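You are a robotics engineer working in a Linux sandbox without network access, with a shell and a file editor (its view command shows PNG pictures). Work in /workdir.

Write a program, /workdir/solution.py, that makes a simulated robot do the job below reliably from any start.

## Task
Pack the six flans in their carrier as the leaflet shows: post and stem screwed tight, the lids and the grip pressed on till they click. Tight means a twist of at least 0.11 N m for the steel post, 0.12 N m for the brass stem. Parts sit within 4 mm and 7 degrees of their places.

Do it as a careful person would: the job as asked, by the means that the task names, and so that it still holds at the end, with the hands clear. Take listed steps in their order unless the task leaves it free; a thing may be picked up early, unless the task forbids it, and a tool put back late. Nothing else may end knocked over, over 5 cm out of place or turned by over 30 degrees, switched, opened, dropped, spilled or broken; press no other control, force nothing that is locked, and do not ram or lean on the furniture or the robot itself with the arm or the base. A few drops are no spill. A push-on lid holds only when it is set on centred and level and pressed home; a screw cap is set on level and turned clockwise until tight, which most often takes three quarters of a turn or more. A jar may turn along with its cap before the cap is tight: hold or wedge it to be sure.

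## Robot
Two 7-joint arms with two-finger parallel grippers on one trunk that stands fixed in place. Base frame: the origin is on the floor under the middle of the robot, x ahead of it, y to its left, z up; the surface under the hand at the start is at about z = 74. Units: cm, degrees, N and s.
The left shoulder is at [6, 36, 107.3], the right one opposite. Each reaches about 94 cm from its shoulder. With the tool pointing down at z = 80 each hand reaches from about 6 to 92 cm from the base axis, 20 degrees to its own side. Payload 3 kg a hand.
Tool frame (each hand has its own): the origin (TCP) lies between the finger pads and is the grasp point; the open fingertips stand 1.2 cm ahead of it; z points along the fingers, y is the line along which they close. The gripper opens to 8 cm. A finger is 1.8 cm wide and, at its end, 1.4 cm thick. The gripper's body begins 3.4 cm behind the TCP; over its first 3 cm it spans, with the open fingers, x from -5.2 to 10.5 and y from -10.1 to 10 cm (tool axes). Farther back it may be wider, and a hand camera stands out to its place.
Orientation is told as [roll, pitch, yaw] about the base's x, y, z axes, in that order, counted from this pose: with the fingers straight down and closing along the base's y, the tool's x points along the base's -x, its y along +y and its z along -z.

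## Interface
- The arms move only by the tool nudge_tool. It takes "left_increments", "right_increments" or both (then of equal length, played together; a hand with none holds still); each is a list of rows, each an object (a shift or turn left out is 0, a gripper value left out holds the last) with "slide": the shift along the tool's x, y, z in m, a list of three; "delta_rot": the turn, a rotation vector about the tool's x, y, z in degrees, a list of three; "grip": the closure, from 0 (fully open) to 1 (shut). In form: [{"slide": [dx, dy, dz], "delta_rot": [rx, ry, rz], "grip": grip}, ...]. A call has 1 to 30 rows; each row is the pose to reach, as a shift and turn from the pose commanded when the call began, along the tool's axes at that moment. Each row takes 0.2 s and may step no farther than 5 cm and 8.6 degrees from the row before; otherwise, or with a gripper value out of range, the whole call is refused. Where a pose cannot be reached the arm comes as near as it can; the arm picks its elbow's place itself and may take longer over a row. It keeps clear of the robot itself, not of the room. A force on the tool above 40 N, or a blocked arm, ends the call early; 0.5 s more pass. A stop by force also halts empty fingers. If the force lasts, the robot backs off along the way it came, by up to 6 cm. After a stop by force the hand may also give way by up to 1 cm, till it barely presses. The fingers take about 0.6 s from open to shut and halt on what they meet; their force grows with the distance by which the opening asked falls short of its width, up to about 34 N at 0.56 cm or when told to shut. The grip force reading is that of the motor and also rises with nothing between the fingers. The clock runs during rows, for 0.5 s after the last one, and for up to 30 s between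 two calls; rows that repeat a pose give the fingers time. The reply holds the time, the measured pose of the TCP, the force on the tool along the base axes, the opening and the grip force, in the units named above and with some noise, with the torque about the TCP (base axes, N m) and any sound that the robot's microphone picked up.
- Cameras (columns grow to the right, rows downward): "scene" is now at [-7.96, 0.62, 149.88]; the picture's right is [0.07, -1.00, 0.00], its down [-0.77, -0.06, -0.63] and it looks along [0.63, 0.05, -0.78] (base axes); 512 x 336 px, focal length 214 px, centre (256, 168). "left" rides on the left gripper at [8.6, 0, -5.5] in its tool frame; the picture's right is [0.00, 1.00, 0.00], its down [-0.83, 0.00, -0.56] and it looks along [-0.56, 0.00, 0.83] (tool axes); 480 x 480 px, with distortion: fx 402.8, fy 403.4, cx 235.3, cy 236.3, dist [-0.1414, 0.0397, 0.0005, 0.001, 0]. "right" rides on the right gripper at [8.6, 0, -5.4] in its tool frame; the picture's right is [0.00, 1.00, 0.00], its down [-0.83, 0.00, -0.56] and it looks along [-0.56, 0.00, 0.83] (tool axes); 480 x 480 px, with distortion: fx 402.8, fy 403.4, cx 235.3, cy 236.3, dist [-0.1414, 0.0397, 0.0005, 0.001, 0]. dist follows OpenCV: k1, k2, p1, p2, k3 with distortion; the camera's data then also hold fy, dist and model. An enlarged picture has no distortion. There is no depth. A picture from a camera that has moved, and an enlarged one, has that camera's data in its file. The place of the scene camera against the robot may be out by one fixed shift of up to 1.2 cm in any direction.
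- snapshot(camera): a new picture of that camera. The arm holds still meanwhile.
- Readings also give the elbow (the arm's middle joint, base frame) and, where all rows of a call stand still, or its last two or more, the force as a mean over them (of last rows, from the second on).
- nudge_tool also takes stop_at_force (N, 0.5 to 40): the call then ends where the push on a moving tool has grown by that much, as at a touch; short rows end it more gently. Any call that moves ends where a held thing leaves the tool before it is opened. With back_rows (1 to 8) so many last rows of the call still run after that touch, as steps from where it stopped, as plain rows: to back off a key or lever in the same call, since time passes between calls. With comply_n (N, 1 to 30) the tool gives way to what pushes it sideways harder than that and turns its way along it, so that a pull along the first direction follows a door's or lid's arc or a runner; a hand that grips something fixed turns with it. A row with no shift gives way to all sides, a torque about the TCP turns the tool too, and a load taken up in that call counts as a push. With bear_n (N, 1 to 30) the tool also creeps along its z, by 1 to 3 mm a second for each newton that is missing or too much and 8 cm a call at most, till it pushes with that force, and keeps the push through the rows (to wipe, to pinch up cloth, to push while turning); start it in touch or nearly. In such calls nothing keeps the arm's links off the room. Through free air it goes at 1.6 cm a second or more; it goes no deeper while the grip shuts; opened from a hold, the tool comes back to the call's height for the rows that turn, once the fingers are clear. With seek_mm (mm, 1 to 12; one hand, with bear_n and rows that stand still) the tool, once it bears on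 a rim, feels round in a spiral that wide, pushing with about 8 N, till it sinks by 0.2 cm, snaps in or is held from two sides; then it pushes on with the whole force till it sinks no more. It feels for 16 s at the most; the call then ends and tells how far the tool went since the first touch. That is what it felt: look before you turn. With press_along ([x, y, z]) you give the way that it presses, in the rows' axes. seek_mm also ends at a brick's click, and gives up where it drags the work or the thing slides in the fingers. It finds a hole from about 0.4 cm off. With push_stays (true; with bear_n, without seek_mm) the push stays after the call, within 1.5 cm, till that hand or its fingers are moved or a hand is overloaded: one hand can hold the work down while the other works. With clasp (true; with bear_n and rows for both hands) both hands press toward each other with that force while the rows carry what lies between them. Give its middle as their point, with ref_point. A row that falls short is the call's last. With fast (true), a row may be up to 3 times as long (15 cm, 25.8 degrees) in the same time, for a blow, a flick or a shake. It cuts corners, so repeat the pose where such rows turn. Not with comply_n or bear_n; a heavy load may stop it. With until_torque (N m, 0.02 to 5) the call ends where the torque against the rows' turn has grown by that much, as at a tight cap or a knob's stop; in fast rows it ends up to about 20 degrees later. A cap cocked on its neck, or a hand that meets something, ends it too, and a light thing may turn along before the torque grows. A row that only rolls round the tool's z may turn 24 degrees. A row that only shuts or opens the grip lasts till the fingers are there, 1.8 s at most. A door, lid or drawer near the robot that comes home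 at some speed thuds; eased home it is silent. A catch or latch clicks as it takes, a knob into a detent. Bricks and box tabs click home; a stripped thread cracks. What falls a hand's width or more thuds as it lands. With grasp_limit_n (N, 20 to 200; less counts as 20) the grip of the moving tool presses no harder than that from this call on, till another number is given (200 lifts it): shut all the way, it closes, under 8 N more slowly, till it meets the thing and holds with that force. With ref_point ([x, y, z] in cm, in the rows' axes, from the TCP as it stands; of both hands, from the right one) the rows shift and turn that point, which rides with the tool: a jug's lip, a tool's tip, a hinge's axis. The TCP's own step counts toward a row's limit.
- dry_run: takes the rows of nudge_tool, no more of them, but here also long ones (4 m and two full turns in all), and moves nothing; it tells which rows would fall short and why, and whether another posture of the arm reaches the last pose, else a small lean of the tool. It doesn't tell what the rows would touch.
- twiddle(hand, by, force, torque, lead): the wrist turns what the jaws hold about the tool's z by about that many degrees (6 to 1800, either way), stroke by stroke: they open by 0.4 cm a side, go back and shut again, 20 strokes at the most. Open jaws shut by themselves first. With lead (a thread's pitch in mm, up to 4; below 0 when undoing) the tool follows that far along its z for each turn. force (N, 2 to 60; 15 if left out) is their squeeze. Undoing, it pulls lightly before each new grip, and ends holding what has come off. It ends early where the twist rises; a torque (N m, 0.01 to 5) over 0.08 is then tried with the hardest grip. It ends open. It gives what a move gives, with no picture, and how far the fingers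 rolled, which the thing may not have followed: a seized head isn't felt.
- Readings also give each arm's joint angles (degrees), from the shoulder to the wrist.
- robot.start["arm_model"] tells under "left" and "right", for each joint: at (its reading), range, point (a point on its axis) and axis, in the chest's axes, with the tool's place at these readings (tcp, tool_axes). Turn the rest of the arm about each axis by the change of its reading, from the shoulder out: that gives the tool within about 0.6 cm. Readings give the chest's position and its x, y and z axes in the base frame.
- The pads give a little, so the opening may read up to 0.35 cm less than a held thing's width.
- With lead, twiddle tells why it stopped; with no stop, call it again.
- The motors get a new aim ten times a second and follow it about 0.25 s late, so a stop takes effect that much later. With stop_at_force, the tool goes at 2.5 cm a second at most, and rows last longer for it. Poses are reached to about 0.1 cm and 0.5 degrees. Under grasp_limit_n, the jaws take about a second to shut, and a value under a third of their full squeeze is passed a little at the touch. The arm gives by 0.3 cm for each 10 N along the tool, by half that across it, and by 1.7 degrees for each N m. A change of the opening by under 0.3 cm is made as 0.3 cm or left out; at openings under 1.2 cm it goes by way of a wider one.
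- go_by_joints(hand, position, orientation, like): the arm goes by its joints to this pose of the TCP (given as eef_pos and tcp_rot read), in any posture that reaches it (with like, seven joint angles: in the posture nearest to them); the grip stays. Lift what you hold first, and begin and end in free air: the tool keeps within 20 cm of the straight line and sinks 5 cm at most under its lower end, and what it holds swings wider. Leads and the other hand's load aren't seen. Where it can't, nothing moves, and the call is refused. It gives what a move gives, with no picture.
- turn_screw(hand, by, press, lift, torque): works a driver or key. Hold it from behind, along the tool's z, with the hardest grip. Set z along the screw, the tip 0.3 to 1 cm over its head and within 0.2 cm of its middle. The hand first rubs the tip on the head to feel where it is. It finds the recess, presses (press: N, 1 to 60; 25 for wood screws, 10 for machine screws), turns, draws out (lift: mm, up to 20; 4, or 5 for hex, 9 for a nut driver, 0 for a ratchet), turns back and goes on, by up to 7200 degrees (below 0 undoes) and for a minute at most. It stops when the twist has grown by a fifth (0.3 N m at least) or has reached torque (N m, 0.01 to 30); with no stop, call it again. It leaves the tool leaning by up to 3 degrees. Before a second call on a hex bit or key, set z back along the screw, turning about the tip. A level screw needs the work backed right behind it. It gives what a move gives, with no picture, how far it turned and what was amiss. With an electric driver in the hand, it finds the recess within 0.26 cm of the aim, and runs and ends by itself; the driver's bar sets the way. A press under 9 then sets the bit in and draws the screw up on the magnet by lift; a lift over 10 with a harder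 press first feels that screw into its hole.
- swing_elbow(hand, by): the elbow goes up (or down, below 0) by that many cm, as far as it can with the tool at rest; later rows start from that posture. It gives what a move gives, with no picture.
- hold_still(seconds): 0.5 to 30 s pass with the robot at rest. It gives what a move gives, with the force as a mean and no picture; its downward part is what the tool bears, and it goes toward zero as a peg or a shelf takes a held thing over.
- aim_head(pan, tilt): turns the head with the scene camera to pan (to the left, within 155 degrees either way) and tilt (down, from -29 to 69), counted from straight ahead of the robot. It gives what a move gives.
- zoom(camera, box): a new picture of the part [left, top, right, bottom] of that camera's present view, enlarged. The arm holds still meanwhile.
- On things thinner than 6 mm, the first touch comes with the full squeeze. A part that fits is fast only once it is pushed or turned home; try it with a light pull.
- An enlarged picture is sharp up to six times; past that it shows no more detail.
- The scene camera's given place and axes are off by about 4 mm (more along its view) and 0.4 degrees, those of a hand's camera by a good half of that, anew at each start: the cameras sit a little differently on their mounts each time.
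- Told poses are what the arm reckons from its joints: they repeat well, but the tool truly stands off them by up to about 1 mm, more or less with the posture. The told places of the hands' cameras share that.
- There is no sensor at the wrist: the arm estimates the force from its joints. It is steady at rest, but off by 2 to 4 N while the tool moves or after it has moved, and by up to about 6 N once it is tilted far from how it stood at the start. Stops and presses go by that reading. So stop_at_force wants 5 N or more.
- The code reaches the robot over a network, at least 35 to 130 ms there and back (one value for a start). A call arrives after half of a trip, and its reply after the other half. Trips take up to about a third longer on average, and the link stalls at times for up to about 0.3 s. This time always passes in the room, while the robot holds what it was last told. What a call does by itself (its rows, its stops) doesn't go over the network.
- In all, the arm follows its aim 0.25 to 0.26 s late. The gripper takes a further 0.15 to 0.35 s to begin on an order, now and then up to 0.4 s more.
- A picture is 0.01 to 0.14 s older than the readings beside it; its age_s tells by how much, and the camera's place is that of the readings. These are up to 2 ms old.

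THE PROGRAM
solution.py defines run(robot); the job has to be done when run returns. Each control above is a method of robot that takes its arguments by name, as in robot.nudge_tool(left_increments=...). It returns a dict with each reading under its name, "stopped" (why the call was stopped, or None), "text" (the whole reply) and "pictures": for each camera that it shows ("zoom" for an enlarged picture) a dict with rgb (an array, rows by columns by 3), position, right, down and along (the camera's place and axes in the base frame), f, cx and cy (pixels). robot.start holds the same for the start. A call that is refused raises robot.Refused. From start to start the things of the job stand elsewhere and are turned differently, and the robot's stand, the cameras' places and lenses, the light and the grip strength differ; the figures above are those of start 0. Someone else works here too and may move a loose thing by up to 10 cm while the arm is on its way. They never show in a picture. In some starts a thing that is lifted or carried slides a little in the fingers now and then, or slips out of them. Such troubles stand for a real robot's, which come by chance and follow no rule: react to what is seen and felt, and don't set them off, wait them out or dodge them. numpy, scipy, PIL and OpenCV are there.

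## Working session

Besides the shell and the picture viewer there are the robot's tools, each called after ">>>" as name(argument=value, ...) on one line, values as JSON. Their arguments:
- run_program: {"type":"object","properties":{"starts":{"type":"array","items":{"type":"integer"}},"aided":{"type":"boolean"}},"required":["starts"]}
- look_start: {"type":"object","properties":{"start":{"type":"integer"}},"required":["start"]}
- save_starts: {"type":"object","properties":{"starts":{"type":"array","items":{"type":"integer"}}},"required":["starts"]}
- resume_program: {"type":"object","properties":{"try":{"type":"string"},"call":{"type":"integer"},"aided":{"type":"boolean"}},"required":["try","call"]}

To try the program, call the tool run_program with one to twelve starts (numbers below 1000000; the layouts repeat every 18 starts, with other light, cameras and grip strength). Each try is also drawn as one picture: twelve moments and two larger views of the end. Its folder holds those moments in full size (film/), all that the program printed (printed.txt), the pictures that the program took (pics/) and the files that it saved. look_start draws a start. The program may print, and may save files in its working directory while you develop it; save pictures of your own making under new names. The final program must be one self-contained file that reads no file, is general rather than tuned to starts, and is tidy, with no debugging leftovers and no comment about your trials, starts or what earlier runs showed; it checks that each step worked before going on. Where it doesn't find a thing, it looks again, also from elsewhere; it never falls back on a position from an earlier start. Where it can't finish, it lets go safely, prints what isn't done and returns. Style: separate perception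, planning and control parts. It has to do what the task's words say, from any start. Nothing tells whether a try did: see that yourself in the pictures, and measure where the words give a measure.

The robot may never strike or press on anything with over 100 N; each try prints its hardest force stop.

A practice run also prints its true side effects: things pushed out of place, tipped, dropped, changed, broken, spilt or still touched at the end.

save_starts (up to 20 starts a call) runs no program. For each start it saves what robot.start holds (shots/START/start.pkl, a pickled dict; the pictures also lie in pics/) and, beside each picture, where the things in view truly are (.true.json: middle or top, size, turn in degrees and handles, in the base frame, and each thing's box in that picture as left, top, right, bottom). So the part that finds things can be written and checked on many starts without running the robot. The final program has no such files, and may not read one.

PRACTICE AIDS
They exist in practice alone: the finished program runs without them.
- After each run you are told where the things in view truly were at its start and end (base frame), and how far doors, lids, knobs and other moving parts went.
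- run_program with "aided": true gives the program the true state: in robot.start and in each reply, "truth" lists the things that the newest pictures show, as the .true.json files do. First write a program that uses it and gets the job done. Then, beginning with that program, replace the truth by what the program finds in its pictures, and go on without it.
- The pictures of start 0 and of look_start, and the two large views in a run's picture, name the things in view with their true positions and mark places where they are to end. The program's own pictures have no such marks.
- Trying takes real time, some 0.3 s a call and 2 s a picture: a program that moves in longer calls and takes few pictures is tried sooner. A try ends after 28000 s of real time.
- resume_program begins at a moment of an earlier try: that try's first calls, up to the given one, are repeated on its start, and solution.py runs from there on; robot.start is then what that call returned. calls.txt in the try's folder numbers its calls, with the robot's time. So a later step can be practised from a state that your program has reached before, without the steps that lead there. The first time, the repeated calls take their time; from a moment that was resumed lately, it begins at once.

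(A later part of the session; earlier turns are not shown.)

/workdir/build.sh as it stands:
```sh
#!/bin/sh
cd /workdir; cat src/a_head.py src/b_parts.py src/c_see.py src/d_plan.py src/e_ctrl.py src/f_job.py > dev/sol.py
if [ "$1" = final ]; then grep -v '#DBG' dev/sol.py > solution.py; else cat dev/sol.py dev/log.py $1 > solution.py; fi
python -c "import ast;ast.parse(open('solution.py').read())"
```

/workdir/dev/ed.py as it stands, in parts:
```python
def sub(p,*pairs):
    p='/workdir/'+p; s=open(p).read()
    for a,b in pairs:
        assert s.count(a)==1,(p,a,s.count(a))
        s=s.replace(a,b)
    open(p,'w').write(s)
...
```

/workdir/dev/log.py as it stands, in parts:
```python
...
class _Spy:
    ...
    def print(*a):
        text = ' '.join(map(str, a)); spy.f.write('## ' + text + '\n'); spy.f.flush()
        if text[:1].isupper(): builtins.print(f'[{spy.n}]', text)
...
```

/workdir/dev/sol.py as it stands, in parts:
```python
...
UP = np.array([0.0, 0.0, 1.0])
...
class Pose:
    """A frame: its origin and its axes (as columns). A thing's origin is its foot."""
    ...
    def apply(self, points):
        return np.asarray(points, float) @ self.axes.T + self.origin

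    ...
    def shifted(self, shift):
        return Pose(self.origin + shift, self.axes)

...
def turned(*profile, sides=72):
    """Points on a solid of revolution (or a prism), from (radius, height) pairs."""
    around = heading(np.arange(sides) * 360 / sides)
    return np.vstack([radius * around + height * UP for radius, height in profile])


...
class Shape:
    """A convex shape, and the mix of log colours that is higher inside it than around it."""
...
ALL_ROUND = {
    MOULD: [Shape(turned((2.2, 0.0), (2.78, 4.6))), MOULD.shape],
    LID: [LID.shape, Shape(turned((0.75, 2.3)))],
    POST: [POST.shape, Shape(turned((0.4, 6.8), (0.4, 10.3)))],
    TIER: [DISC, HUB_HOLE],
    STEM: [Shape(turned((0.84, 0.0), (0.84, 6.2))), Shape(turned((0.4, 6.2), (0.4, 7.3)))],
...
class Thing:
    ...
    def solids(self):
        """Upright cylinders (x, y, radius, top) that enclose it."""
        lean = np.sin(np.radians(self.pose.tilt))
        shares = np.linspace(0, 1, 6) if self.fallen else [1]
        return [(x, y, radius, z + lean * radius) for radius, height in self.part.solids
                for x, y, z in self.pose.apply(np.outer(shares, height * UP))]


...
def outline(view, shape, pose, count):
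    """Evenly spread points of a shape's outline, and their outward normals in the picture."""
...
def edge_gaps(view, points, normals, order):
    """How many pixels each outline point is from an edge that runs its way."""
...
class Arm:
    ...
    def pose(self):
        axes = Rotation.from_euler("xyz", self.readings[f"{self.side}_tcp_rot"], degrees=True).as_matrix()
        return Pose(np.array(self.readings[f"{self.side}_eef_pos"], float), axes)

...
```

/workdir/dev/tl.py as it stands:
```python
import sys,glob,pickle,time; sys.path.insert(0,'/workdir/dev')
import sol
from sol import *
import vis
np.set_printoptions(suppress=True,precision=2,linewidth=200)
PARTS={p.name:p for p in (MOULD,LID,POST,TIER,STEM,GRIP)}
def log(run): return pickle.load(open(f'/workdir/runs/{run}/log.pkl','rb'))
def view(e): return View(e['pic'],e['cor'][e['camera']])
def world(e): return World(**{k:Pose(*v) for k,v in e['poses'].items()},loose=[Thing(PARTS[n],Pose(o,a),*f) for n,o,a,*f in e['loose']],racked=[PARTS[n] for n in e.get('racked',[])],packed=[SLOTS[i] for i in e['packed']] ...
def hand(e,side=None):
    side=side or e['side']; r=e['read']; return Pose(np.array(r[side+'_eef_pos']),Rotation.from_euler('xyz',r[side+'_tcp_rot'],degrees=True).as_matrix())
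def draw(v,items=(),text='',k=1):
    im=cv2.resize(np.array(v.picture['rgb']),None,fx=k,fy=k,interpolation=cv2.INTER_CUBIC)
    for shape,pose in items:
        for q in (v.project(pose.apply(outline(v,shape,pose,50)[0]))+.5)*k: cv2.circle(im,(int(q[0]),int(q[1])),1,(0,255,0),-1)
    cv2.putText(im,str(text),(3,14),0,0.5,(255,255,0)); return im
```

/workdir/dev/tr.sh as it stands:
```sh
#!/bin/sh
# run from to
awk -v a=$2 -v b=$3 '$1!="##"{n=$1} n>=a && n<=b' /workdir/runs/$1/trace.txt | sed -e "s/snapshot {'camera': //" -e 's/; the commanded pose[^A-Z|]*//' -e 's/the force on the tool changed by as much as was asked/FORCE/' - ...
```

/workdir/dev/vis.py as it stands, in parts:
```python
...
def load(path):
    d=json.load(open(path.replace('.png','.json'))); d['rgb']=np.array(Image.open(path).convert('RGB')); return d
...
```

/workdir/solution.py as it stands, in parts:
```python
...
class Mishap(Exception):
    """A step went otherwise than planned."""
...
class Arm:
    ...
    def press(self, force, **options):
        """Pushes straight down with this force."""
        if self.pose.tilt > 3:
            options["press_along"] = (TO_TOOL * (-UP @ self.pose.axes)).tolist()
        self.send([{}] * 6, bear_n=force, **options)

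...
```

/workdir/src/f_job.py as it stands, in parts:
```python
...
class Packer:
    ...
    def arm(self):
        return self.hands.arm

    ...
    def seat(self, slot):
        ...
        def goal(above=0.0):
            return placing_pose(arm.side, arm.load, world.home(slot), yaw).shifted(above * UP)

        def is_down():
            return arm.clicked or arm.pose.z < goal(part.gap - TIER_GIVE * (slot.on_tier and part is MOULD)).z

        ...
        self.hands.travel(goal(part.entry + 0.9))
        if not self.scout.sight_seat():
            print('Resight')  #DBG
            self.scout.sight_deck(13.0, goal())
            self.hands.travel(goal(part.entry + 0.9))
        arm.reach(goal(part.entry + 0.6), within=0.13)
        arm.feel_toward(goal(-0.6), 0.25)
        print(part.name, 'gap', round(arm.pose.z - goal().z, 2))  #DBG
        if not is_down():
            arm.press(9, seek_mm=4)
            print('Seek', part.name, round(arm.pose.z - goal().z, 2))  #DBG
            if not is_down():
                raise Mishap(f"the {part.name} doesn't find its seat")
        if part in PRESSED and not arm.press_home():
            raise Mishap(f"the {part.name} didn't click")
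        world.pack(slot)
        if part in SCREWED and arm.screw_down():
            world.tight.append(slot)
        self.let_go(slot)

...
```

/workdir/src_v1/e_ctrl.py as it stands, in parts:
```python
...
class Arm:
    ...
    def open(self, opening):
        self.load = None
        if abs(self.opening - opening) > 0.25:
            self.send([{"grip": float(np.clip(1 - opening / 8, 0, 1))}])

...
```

```bash
cd /workdir && cat > dev/t28.py <<'E'
exec(open('/workdir/dev/tl.py').read())
last=None
for e in log(sys.argv[1]):
    T={t['name']:t for t in e['truth']}
    b,t=T.get('flan carrier base'),T.get('upper flan tier')
    w=world(e)
    now=(b and b['yaw'],t and t['yaw'])
    if now!=last and b: print(e['n'],len(e['packed']),e['stack'][-4:-1],'base',b['centre'],b['yaw'],'tier',t and t['yaw'],'| est',w.base and round(w.base.yaw,1),w.tier and round(w.tier.yaw,1)); last=now
E
python dev/t28.py 034_start163; sh dev/tr.sh 034_start163 452 520 200
```

```text
4 0 ['run', 'get_bearings', 'sight_fixtures'] base [60.1, -5.9, 75.4] 4.0 tier -90.0 | est None None
251 7 ['pack', 'seat', 'sight_seat'] base [60.1, -5.9, 75.4] 4.0 tier -116.0 | est -26.2 None
275 9 ['check', 'check_by_sight', 'sight_deck'] base [60.1, -5.9, 75.4] 4.0 tier -115.0 | est -26.2 -26.0
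378 13 ['check', 'check_by_sight', 'sight_deck'] base [60.1, -5.9, 75.4] 4.0 tier -113.0 | est -26.2 -25.4
399 14 ['check', 'check_by_sight', 'sight_deck'] base [60.1, -5.9, 75.4] 4.0 tier -112.0 | est -26.2 -22.4
408 14 ['check', 'line_up_tier', 'sight_deck'] base [60.1, -5.9, 75.4] 4.0 tier -115.0 | est -26.2 -21.5
417 14 ['check', 'line_up_tier', 'sight_deck'] base [60.1, -5.9, 75.4] 4.0 tier -116.0 | est -26.2 -23.9
476 14 ['pack', 'recover', 'survey'] base [61.0, -6.1, 75.4] 18.0 tier -96.0 | est -26.2 -25.8
502 15 ['check', 'check_screwed', 'sight_deck'] base [61.0, -6.1, 75.4] 18.0 tier -98.0 | est -26.2 -4.9
452 t864.2 n R 1 p[61.91,-19.39,83.37] r[0.2,0.4,119.9] F[0.7,-1.2,0.8] w3.61
453 t866.4 n {saf6.0} R 8 p[61.84,-19.35,79.43] r[0.0,-0.1,120.4] F[1.4,-1.9,1.3] w3.61
454 t867.5 n {lim34.0} R 1g p[61.82,-19.35,79.44] r[0.0,-0.1,120.4] F[1.2,-2.0,1.6] w1.9 HELD stem [-0.09 -0.04 -1.74] tilt0
455 t868.7 n R 3 p[61.85,-19.37,82.06] r[0.0,-0.1,119.9] F[0.0,-2.2,-1.7] w1.76 HELD stem [-0.06 -0.03 -3.46] tilt1
456 t868.7 'right'}
457 t871.7 n R 11 p[60.15,-5.86,92.28] r[0.2,0.2,95.4] F[-3.7,-2.7,3.0] w1.74 HELD stem [-0.02 0.04 -3.28] tilt0
458 t871.7 'right'}
## hover 0.74 0.06
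459 t872.6 n R 1 p[60.1,-5.85,92.27] r[-0.2,-0.4,94.7] F[0.6,-3.4,9.4] w1.73 HELD stem [-0.07 0.02 -3.27] tilt0
460 t873.4 n R 1 p[60.1,-5.85,92.27] r[-0.5,-0.4,94.4] F[1.2,-3.9,15.9] w1.73 HELD stem [-0.07 0.03 -3.27] tilt0
461 t874.1 n R 1 p[60.08,-5.86,92.15] r[0.0,-0.1,94.5] F[3.5,-1.8,18.9] w1.73 HELD stem [-0.05 -0.02 -3.15] tilt0
462 t875.2 n {saf5.0} R 11 p[60.09,-5.86,92.13] r[0.1,-0.2,94.7] F[2.3,-0.3,1.1] w1.73 | stopped in row 3: FORCEHELD stem [-0.05 -0.01 -3.13] tilt0
## brass stem gap 1.89
463 t889.5 n {'bear_n': 9,'seek_mm': 4} R 6 p[60.95,-5.5,92.25] r[0.8,-0.2,97.9] F[-5.3,8.8,7.9] w1.58 | the right tool went since the first touch: [0.89,0.34,0.13] HELD stem [-0.2 0.03 -3.15] tilt2 M
## Seek brass stem 2.01
## Setback: the brass stem doesn't find its seat.
464 t890.5 n R 2 p[61.34,-6.08,94.1] r[-0.2,0.0,97.9] F[1.0,-0.4,-0.5] w1.57 HELD stem [-0.13 -0.03 -3.4 ] tilt1
465 t893.6 n R 11 p[61.79,-19.24,82.4] r[0.0,0.2,120.6] F[-0.6,-2.9,-1.6] w1.57 HELD stem [-0.18 -0.01 -3.4 ] tilt1
466 t896.1 n {saf5.0} R 19 p[61.83,-19.26,81.05] r[0.0,0.2,120.6] F[0.8,-2.8,0.4] w1.57 | stopped in row 10: FORCEHELD stem [-0.14 0.01 -3.35] tilt1
467 t897.3 n {saf5.0} R 12 p[61.82,-19.3,81.05] r[0.0,0.1,120.6] F[0.9,-2.4,0.7] w1.57 | stopped in row 3: FORCEHELD stem [-0.12 -0.02 -3.35] tilt1
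468 t898.4 n R 1g p[61.82,-19.3,81.04] r[0.0,0.1,120.6] F[0.9,-2.5,0.5] w3.58
469 t899.4 n R 2 p[61.86,-19.38,83.77] r[-0.3,-0.3,120.5] F[1.4,-0.3,-0.4] w3.58
470 t900.5 n R 1g p[61.85,-19.39,83.74] r[-0.2,-0.3,120.5] F[1.0,-0.5,0.3] w4.78
471 t901.9 n R 4 p[61.89,-19.34,90.77] r[0.2,-0.5,120.5] F[0.1,-1.3,0.7] w4.78
472 t907.3 n R 24 p[44.88,-51.92,103.01] r[-0.1,-0.2,-0.1] F[0.3,-0.5,0.1] w4.78
## Unwind
473 t908.6 n R 4 p[44.89,-51.86,110.02] r[-0.1,-0.3,-0.1] F[0.3,-0.5,-0.5] w4.78
474 t913.7 go_by_joints {'position': [62.0,-20.0,110.0],'orientation': [0.0,0.0,60.95],'like': [0,15,0,110,0,55,-45]} R p[62.0,-19.96,110.02] r[0.0,0.0,61.1] F[-1.2,-2.8,-0.6] w4.78
475 t917.2 n R 15 p[44.88,-51.97,103.0] r[0.0,-0.1,-0.2] F[-0.4,-1.0,0.4] w4.78
476 t917.2 'scene'}
477 t917.2 zoom {'camera': 'scene','box': [0,147,275,280]}
478 t917.2 zoom {'camera': 'scene','box': [230,147,512,280]}
479 t917.2 zoom {'camera': 'scene','box': [61,93,270,177]}
480 t917.2 zoom {'camera': 'scene','box': [237,93,446,177]}
481 t921.9 n R 17 p[59.95,-5.92,99.36] r[-0.1,-0.1,-0.2] F[0.1,-1.4,-0.1] w4.78
482 t921.9 'right'}
483 t923.7 n R 5 p[61.04,-6.19,99.3] r[-0.1,-0.1,-0.2] F[0.2,-1.3,0.2] w4.78
484 t923.7 'right'}
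485 t924.8 n R 1g p[61.05,-6.18,99.32] r[-0.1,0.4,-0.2] F[0.2,-0.8,0.0] w3.58
486 t930.2 n R 24 p[61.91,-19.23,86.47] r[-0.1,-0.1,120.1] F[0.1,-1.2,0.0] w3.58
487 t931.1 n R 2 p[61.8,-19.34,83.3] r[-0.1,-0.1,120.1] F[0.8,-1.4,1.2] w3.58
488 t933.3 n {saf6.0} R 8 p[61.9,-19.38,79.58] r[-0.1,-0.1,120.1] F[0.1,-1.3,0.3] w3.58
489 t934.5 n {lim34.0} R 1g p[61.9,-19.38,79.58] r[-0.1,-0.1,120.1] F[0.1,-1.3,0.2] w1.66 HELD stem [-0.02 0.01 -1.88] tilt0
490 t935.6 n R 3 p[61.84,-19.41,82.0] r[0.0,0.2,119.7] F[-0.2,-0.9,-0.4] w1.66 HELD stem [ 0.04 0.03 -1.9 ] tilt1
491 t935.6 'right'}
492 t938.6 n R 11 p[61.06,-6.12,92.41] r[-0.2,-0.1,115.1] F[0.9,-0.8,-0.5] w1.66 HELD stem [-0. -0.04 -1.91] tilt0
493 t938.6 'right'}
## hover 0.76 0.11
494 t939.4 n R 1 p[60.95,-6.29,92.0] r[-0.2,-0.1,114.6] F[0.8,-0.9,-0.5] w1.66 HELD stem [ 0.06 -0.08 -1.9 ] tilt0
495 t940.2 n R 1 p[60.88,-6.13,92.06] r[0.5,0.1,115.7] F[0.3,-0.4,-1.0] w1.66 HELD stem [ 0.02 -0.05 -1.96] tilt1
496 t942.1 n {saf5.0} R 10 p[60.98,-6.14,90.9] r[0.0,0.2,115.5] F[2.5,1.1,0.3] w1.66 | stopped in row 7: FORCEHELD stem [ 0.03 -0.04 -1.9 ] tilt0
## brass stem gap 0.52
497 t1004.1 twiddle {'by': 1800,'force': 20,'torque': 0.22,'lead': 1.25} R p[60.99,-6.11,90.48] r[0.1,-0.6,-75.0] F[0.3,-0.9,1.1] w2.65 | fingers rolled: 1090.0 | strokes: 7
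498 t1047.7 twiddle {'by': 1800,'force': 20,'torque': 0.22,'lead': 1.25} R p[61.02,-6.17,90.38] r[0.0,0.5,96.8] F[-1.0,-1.2,0.0] w2.65 | fingers rolled: 364.0 | strokes: 5 | stopped: the twist at the 
499 t1048.9 n R 1g p[61.03,-6.17,90.38] r[0.0,0.5,96.8] F[-1.0,-1.4,0.1] w2.95
500 t1050.1 n R 3 p[61.04,-6.18,94.55] r[0.0,0.5,96.8] F[-0.6,-0.9,-0.8] w2.95
501 t1051.8 n R 6 p[60.93,-6.16,99.39] r[0.0,0.0,96.8] F[0.3,-0.9,-1.7] w2.95
502 t1051.8 'right'}
503 t1053.8 n R 6 p[60.86,-6.14,94.39] r[0.0,0.0,96.8] F[0.3,-0.6,0.1] w2.95
504 t1055.0 n R 1g p[60.87,-6.14,94.4] r[0.0,0.0,96.8] F[0.3,-0.5,0.0] w0.0
505 t1057.5 n {saf5.0} R 10 p[60.99,-6.15,93.33] r[0.0,0.0,96.8] F[0.2,-0.9,-0.3] w0.0 | stopped in row 10: FORCE
## brass stem proud 0.03
506 t1058.2 n R 1 p[61.01,-6.18,95.33] r[0.0,0.0,96.8] F[0.6,-1.0,-0.5] w0.0
507 t1059.6 n R 1g p[61.01,-6.16,95.35] r[-0.1,0.0,96.8] F[0.2,-0.7,0.0] w5.62
508 t1062.8 n R 13 p[40.11,-3.53,83.04] r[0.1,-0.1,119.8] F[2.0,-0.7,1.5] w5.62
509 t1062.8 'right'}
510 t1063.8 n R 2 p[40.18,-3.4,79.2] r[0.1,-0.1,119.8] F[1.3,-1.9,0.7] w5.62
511 t1063.8 'right'}
## shows [0.91] 0.03
512 t1065.8 n {saf6.0} R 7 p[40.17,-3.38,76.14] r[0.1,-0.1,120.2] F[0.4,-1.4,0.2] w5.62
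513 t1067.5 n {lim34.0} R 1g p[40.09,-3.39,76.15] r[0.0,-0.1,120.3] F[1.0,-1.6,0.1] w3.49 HELD grip [-0.01 -0. -0.55] tilt0
514 t1068.7 n R 3 p[40.12,-3.38,78.64] r[0.1,0.1,119.9] F[2.0,-0.8,1.5] w3.49 HELD grip [-0.06 -0.06 -0.54] tilt0
515 t1068.7 'right'}
516 t1071.8 n R 8 p[46.95,-4.27,96.13] r[-0.2,0.1,120.7] F[-0.1,-0.8,-1.3] w4.49 | heard: thud MOVED wooden grip by>=3.7 to [43.9,-4.0,75.6] yaw81.0 tilt0
517 t1073.4 hold_still {'seconds': 1}
## DROP 15 wooden grip [47. -4. 96.] r 14 -> ([43.9,-4.0,75.6],0)
## Setback: dropped.
518 t1075.3 n R 1g p[47.06,-4.27,96.15] r[-0.2,0.1,120.7] F[0.0,-0.6,-1.2] w5.69
519 t1076.7 n R 4 p[46.98,-4.29,103.04] r[-0.2,0.1,120.7] F[2.3,-2.4,0.3] w5.69
520 t1077.9 n R 1g p[46.98,-4.31,103.04] r[-0.2,0.1,120.7] F[2.0,-2.3,0.1] w7.99
```

```bash
cd /workdir && cat > dev/t29.py <<'E'
exec(open('/workdir/dev/tl.py').read())
import os
out=[]
for run in sorted(glob.glob('/workdir/runs/*')):
    if not os.path.exists(run+'/log.pkl') or run.split('/')[-1][:3]<'018': continue
    run=run.split('/')[-1]
    try: L=log(run)
    except Exception as ex: print(run,ex); continue
    for e in L:
        if e.get('load') and e['load'][0] in ('steel post','brass stem') and e['camera']!='scene':
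            e['run']=run; out.append(e)
pickle.dump(out,open('/tmp/rods.pkl','wb')); print(len(out))
for e in out:
    p=PARTS[e['load'][0]]; pose=hand(e)@Pose(*e['load'][1:])
    t=[t for t in e['truth'] or [] if t['name']==p.name]
    if t:
        s=pose.apply(p.height/2*UP)[2]-t[0]['centre'][2]
        if abs(s)>0.25: print(e['run'],e['n'],p.name,round(s,2),e['stack'][-3:-1])
print(sum(bool(e['truth']) for e in out))
E
python dev/t29.py
```

```text
214
034_start163 456 brass stem 1.67 ['pack', 'pick']
034_start163 458 brass stem 1.49 ['seat', 'sight_seat']
214
```

```bash
cd /workdir && cat > dev/t30.py <<'E'
exec(open('/workdir/dev/tl.py').read())
R=pickle.load(open('/tmp/rods.pkl','rb'))
sel=[e for e in R if e['run']=='034_start163']+[e for e in R if e['run']=='034_start172'][:2]
ims=[]
for e in sel[:12]:
    p=PARTS[e['load'][0]]; pose=hand(e)@Pose(*e['load'][1:])
    ims.append(draw(view(e),[(s,pose) for s in ALL_ROUND[p][:1]],f"{e['n']}")[:400,100:380])
while len(ims)%6: ims.append(0*ims[0])
cv2.imwrite('/tmp/a.png',np.vstack([np.hstack(ims[i:i+6]) for i in range(0,len(ims),6)])[...,::-1])
E
python dev/t30.py
```

```text
(no output)
```

View /tmp/a.png

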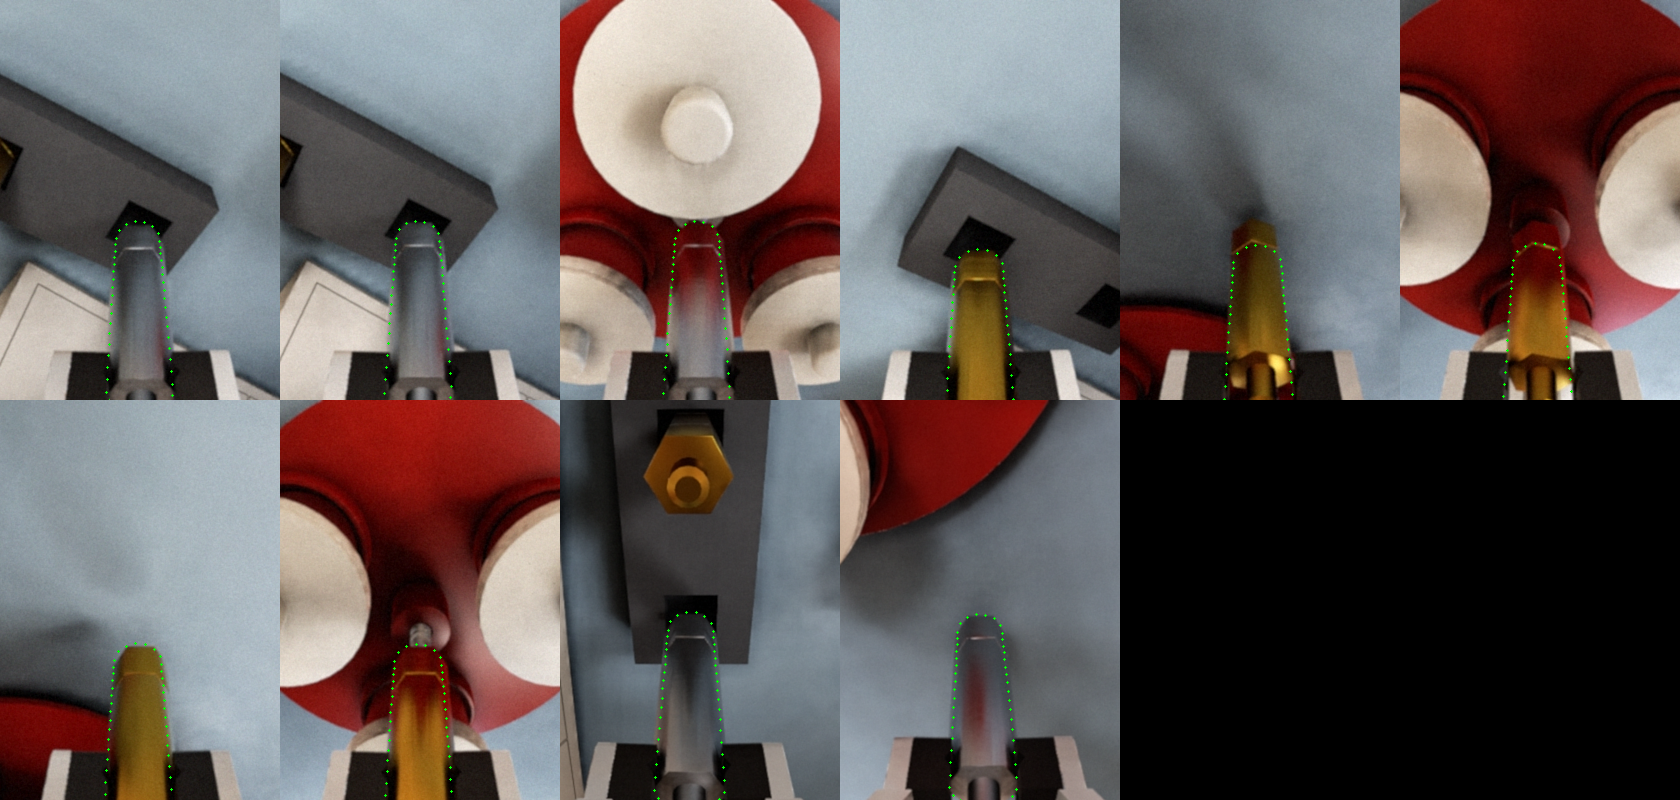

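```bash
cd /workdir && cat > dev/t31.py <<'E'
exec(open('/workdir/dev/tl.py').read())
R=pickle.load(open('/tmp/rods.pkl','rb'))
slides=np.arange(-0.4,2.4,0.05)
def scores(v,p,pose,shapes,tol):
    out=[]
    for s in slides:
        q=pose.shifted(-s*UP)
        g=np.concatenate([edge_gaps(v,q.apply(rim),nm,1) for rim,nm in (outline(v,sh,q,48) for sh in shapes)])
        out.append(np.mean(1/(1+(g/tol)**2)))
    return np.array(out)
res={}
for e in R:
    p=PARTS[e['load'][0]]; pose=hand(e)@Pose(*e['load'][1:]); v=view(e)
    t=[t for t in e['truth'] if t['name']==p.name]
    if not t: continue
    s=pose.apply(p.height/2*UP)[2]-t[0]['centre'][2]
    H=hand(e); pose=Pose(pose.origin,H.axes)
    h=p.solids[0][1]
    for name,shapes,tol in (('hex4',[Shape(turned((0.924,h),sides=6))],4),('hex2',[Shape(turned((0.924,h),sides=6))],2.5),('hex+pin',[Shape(turned((0.924,h),sides=6)),Shape(turned((0.38,h)))],3),('round',[Shape(turned((0.84,h)))],4)):
        sc=scores(v,p,pose,shapes,tol); i=np.argmax(sc)
        rival=sc[np.abs(slides-s)>0.4].max(); true=sc[np.abs(slides-s)<=0.4].max()
        res.setdefault((name,p.name),[]).append((slides[i]-s,true,rival,s))
for k,r in res.items():
    r=np.array(r); print(k,len(r),'err',np.percentile(r[:,0],[0,5,50,95,100]).round(2),'true',np.percentile(r[:,1],[0,5,50]).round(2),'rival',np.percentile(r[:,2],[50,95,100]).round(2),'bad',(np.abs(r[:,0])>0.3).sum(),r[r[:,3]>1].round(2).tolist())
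E
python dev/t31.py
```

```text
('hex4', 'steel post') 114 err [-0.45 -0.36 -0.05  1.06  1.15] true [0.48 0.51 0.59] rival [0.51 0.6  0.61] bad 27 []
('hex2', 'steel post') 114 err [-0.45 -0.37 -0.05  1.07  1.18] true [0.35 0.37 0.44] rival [0.39 0.46 0.48] bad 36 []
('hex+pin', 'steel post') 114 err [-0.17 -0.13 -0.04  0.08  0.78] true [0.36 0.39 0.46] rival [0.33 0.43 0.5 ] bad 2 []
('round', 'steel post') 114 err [-0.17 -0.13 -0.04  0.05  0.09] true [0.5  0.54 0.66] rival [0.49 0.56 0.58] bad 0 []
('hex4', 'brass stem') 100 err [-0.44 -0.25  0.58  1.02  2.06] true [0.46 0.52 0.61] rival [0.62 0.72 0.76] bad 58 [[-0.07, 0.75, 0.72, 1.67], [0.71, 0.63, 0.67, 1.49]]
('hex2', 'brass stem') 100 err [-0.44 -0.25  0.7   1.04  1.88] true [0.32 0.37 0.45] rival [0.48 0.57 0.61] bad 65 [[-0.07, 0.63, 0.57, 1.67], [0.71, 0.48, 0.51, 1.49]]
('hex+pin', 'brass stem') 100 err [-1.52 -0.1   0.11  2.01  2.36] true [0.38 0.45 0.54] rival [0.52 0.66 0.67] bad 47 [[-1.52, 0.59, 0.62, 1.67], [-0.99, 0.54, 0.57, 1.49]]
('round', 'brass stem') 100 err [-1.52 -0.11 -0.03  0.09  2.16] true [0.59 0.64 0.71] rival [0.59 0.72 0.75] bad 3 [[-1.52, 0.68, 0.73, 1.67], [-0.04, 0.64, 0.58, 1.49]]
```

```bash
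cd /workdir && for f in runs/0[123]*/trace.txt; do grep '^##' $f | grep -B1 'Seek' | grep -v '^--' | paste - - | sed "s|^|$(echo $f | cut -d/ -f2) |"; done | grep -v '^01[0-3]'
```

```text
014_start23 ## upper tier gap 3.42	## Seek upper tier 0.14
014_start26 ## steel post gap 0.89	## Seek steel post 0.5
014_start26 ## upper tier gap 3.22	## Seek upper tier -0.07
014_start33 ## upper tier gap 1.86	## Seek upper tier 0.06
014_start33 ## wooden grip gap 0.89	## Seek wooden grip 0.25
014_start34 ## wooden grip gap 1.01	## Seek wooden grip 0.18
014_start35 ## upper tier gap 3.35	## Seek upper tier 0.1
014_start35 ## wooden grip gap 1.18	## Seek wooden grip 0.32
014_start36 ## upper tier gap 2.3	## Seek upper tier 0.17
014_start38 ## upper tier gap 2.26	## Seek upper tier -0.0
014_start38 ## lid gap 0.54	## Seek lid -0.25
014_start39 ## upper tier gap 1.19	## Seek upper tier 0.13
014_start40 ## lid gap 0.52	## Seek lid -0.28
016_start21 ## wooden grip gap 0.96	## Seek wooden grip 0.12
016_start26 ## steel post gap 0.93	## Seek steel post 0.5
016_start26 ## wooden grip gap 0.95	## Seek wooden grip -0.01
016_start28 ## lid gap 1.39	## Seek lid 1.39
016_start28 ## lid gap 1.34	## Seek lid 1.31
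016_start28 ## lid gap 1.48	## Seek lid 1.47
018_start21 ## upper tier gap 3.18	## Seek upper tier 0.01
018_start23 ## brass stem gap 0.97	## Seek brass stem 0.63
018_start24 ## lid gap 0.57	## Seek lid 0.12
018_start24 ## wooden grip gap 0.88	## Seek wooden grip 0.21
018_start27 ## wooden grip gap 0.88	## Seek wooden grip 0.02
018_start28 ## lid gap 0.53	## Seek lid 0.18
018_start34 ## lid gap 0.46	## Seek lid -0.0
018_start34 ## wooden grip gap 1.05	## Seek wooden grip 0.13
019_start25 ## brass stem gap 1.08	## Seek brass stem 0.48
019_start30 ## upper tier gap 3.25	## Seek upper tier 0.02
019_start30 ## wooden grip gap 0.94	## Seek wooden grip 0.0
019_start33 ## brass stem gap 0.99	## Seek brass stem 0.56
020_start29 ## lid gap 0.61	## Seek lid 0.19
021_start35 ## brass stem gap 0.83	## Seek brass stem 0.52
021_start37 ## wooden grip gap 0.8	## Seek wooden grip -0.02
023_start100 ## upper tier gap 3.22	## Seek upper tier 0.03
023_start100 ## brass stem gap 0.92	## Seek brass stem 0.43
023_start106 ## upper tier gap 3.26	## Seek upper tier 0.05
023_start106 ## wooden grip gap 0.88	## Seek wooden grip 0.03
023_start111 ## upper tier gap 3.24	## Seek upper tier 0.02
023_start111 ## brass stem gap 0.93	## Seek brass stem 0.52
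023_start111 ## wooden grip gap 0.99	## Seek wooden grip 0.0
029_start112 ## wooden grip gap 0.91	## Seek wooden grip 0.01
029_start113 ## brass stem gap 0.83	## Seek brass stem 0.59
029_start114 ## upper tier gap 3.25	## Seek upper tier -0.02
029_start114 ## wooden grip gap 0.91	## Seek wooden grip 0.19
029_start115 ## upper tier gap 3.21	## Seek upper tier 0.03
029_start115 ## brass stem gap 0.84	## Seek brass stem 0.56
029_start118 ## upper tier gap 3.22	## Seek upper tier 0.06
029_start119 ## upper tier gap 3.24	## Seek upper tier 0.02
029_start119 ## wooden grip gap 0.99	## Seek wooden grip 0.22
029_start120 ## brass stem gap 0.96	## Seek brass stem 0.57
029_start121 ## upper tier gap 3.32	## Seek upper tier 0.01
029_start121 ## wooden grip gap 0.82	## Seek wooden grip 0.17
029_start122 ## wooden grip gap 0.84	## Seek wooden grip 0.11
029_start123 ## upper tier gap 3.19	## Seek upper tier -0.06
033_start166 ## lid gap 0.52	## Seek lid 0.17
033_start166 ## upper tier gap 2.25	## Seek upper tier 0.01
033_start166 ## wooden grip gap 0.92	## Seek wooden grip 0.18
034_start154 ## lid gap 0.56	## Seek lid 0.17
034_start154 ## brass stem gap 0.91	## Seek brass stem 0.47
034_start160 ## upper tier gap 2.24	## Seek upper tier -0.01
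034_start163 ## lid gap 0.79	## Seek lid 0.05
034_start163 ## brass stem gap 1.89	## Seek brass stem 2.01
034_start168 ## wooden grip gap 0.9	## Seek wooden grip 0.16
```

```bash
cd /workdir && python - <<'E'
exec(open('dev/ed.py').read())
sub('src/f_job.py',
("""        if not is_down():
            arm.press(9, seek_mm=4)
            print('Seek', part.name, round(arm.pose.z - goal().z, 2))  #DBG
            if not is_down():
                raise Mishap(f"the {part.name} doesn't find its seat")
""","""        on_rim = not is_down() and arm.pose.z < goal(part.entry + 0.5).z
        if on_rim:
            arm.press(9, seek_mm=4)
            print('Seek', part.name, round(arm.pose.z - goal().z, 2))  #DBG
        if not is_down():
            raise Mishap(f"the {part.name} doesn't find its seat")
"""))
E
./build.sh final
echo "long lines:"; awk 'length>120{print FILENAME": "FNR}' solution.py
echo "leftovers:"; grep -n -i -E 'DBG|truth|open\(|pickle|inject|_Spy|start [0-9]|earlier|TODO' solution.py
echo "prints:"; grep -n 'print(' solution.py
python -m pyflakes solution.py 2>&1 | head
python - <<'E'
import ast,re,collections
s=open('/workdir/solution.py').read(); t=ast.parse(s)
names=[n.name for n in ast.walk(t) if isinstance(n,(ast.FunctionDef,ast.ClassDef))]
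names+=[x.id for n in t.body if isinstance(n,ast.Assign) for tg in n.targets for x in ast.walk(tg) if isinstance(x,ast.Name)]
names+=[a.asname or a.name for n in t.body if isinstance(n,(ast.Import,ast.ImportFrom)) for a in n.names]
c=collections.Counter(re.findall(r'\w+',s)); print('unused',[n for n in names if c[n]<2])
E
wc -l solution.py; tail -5 solution.py; rm -rf src_v3d; cp -r src src_v3d; cp solution.py solution_035.py; md5sum solution.py
```

```text
long lines:
leftovers:
prints:
1769:            print("The six flans are packed.")
1771:            print(f"Giving up: {trouble}. Not done: {', '.join(slot.part.name for slot in to_do)}.")
1787:                print(f"Setback: {mishap}.")
2047:            print(f"The hand isn't back at rest: {mishap}.")
python3.13: No module named pyflakes
unused ['__matmul__']
2051 solution.py
            print(f"The hand isn't back at rest: {mishap}.")


def run(robot):
    Packer(robot).run()
bbaacd125a44dd9555f48383dcb7cd65  solution.py
```

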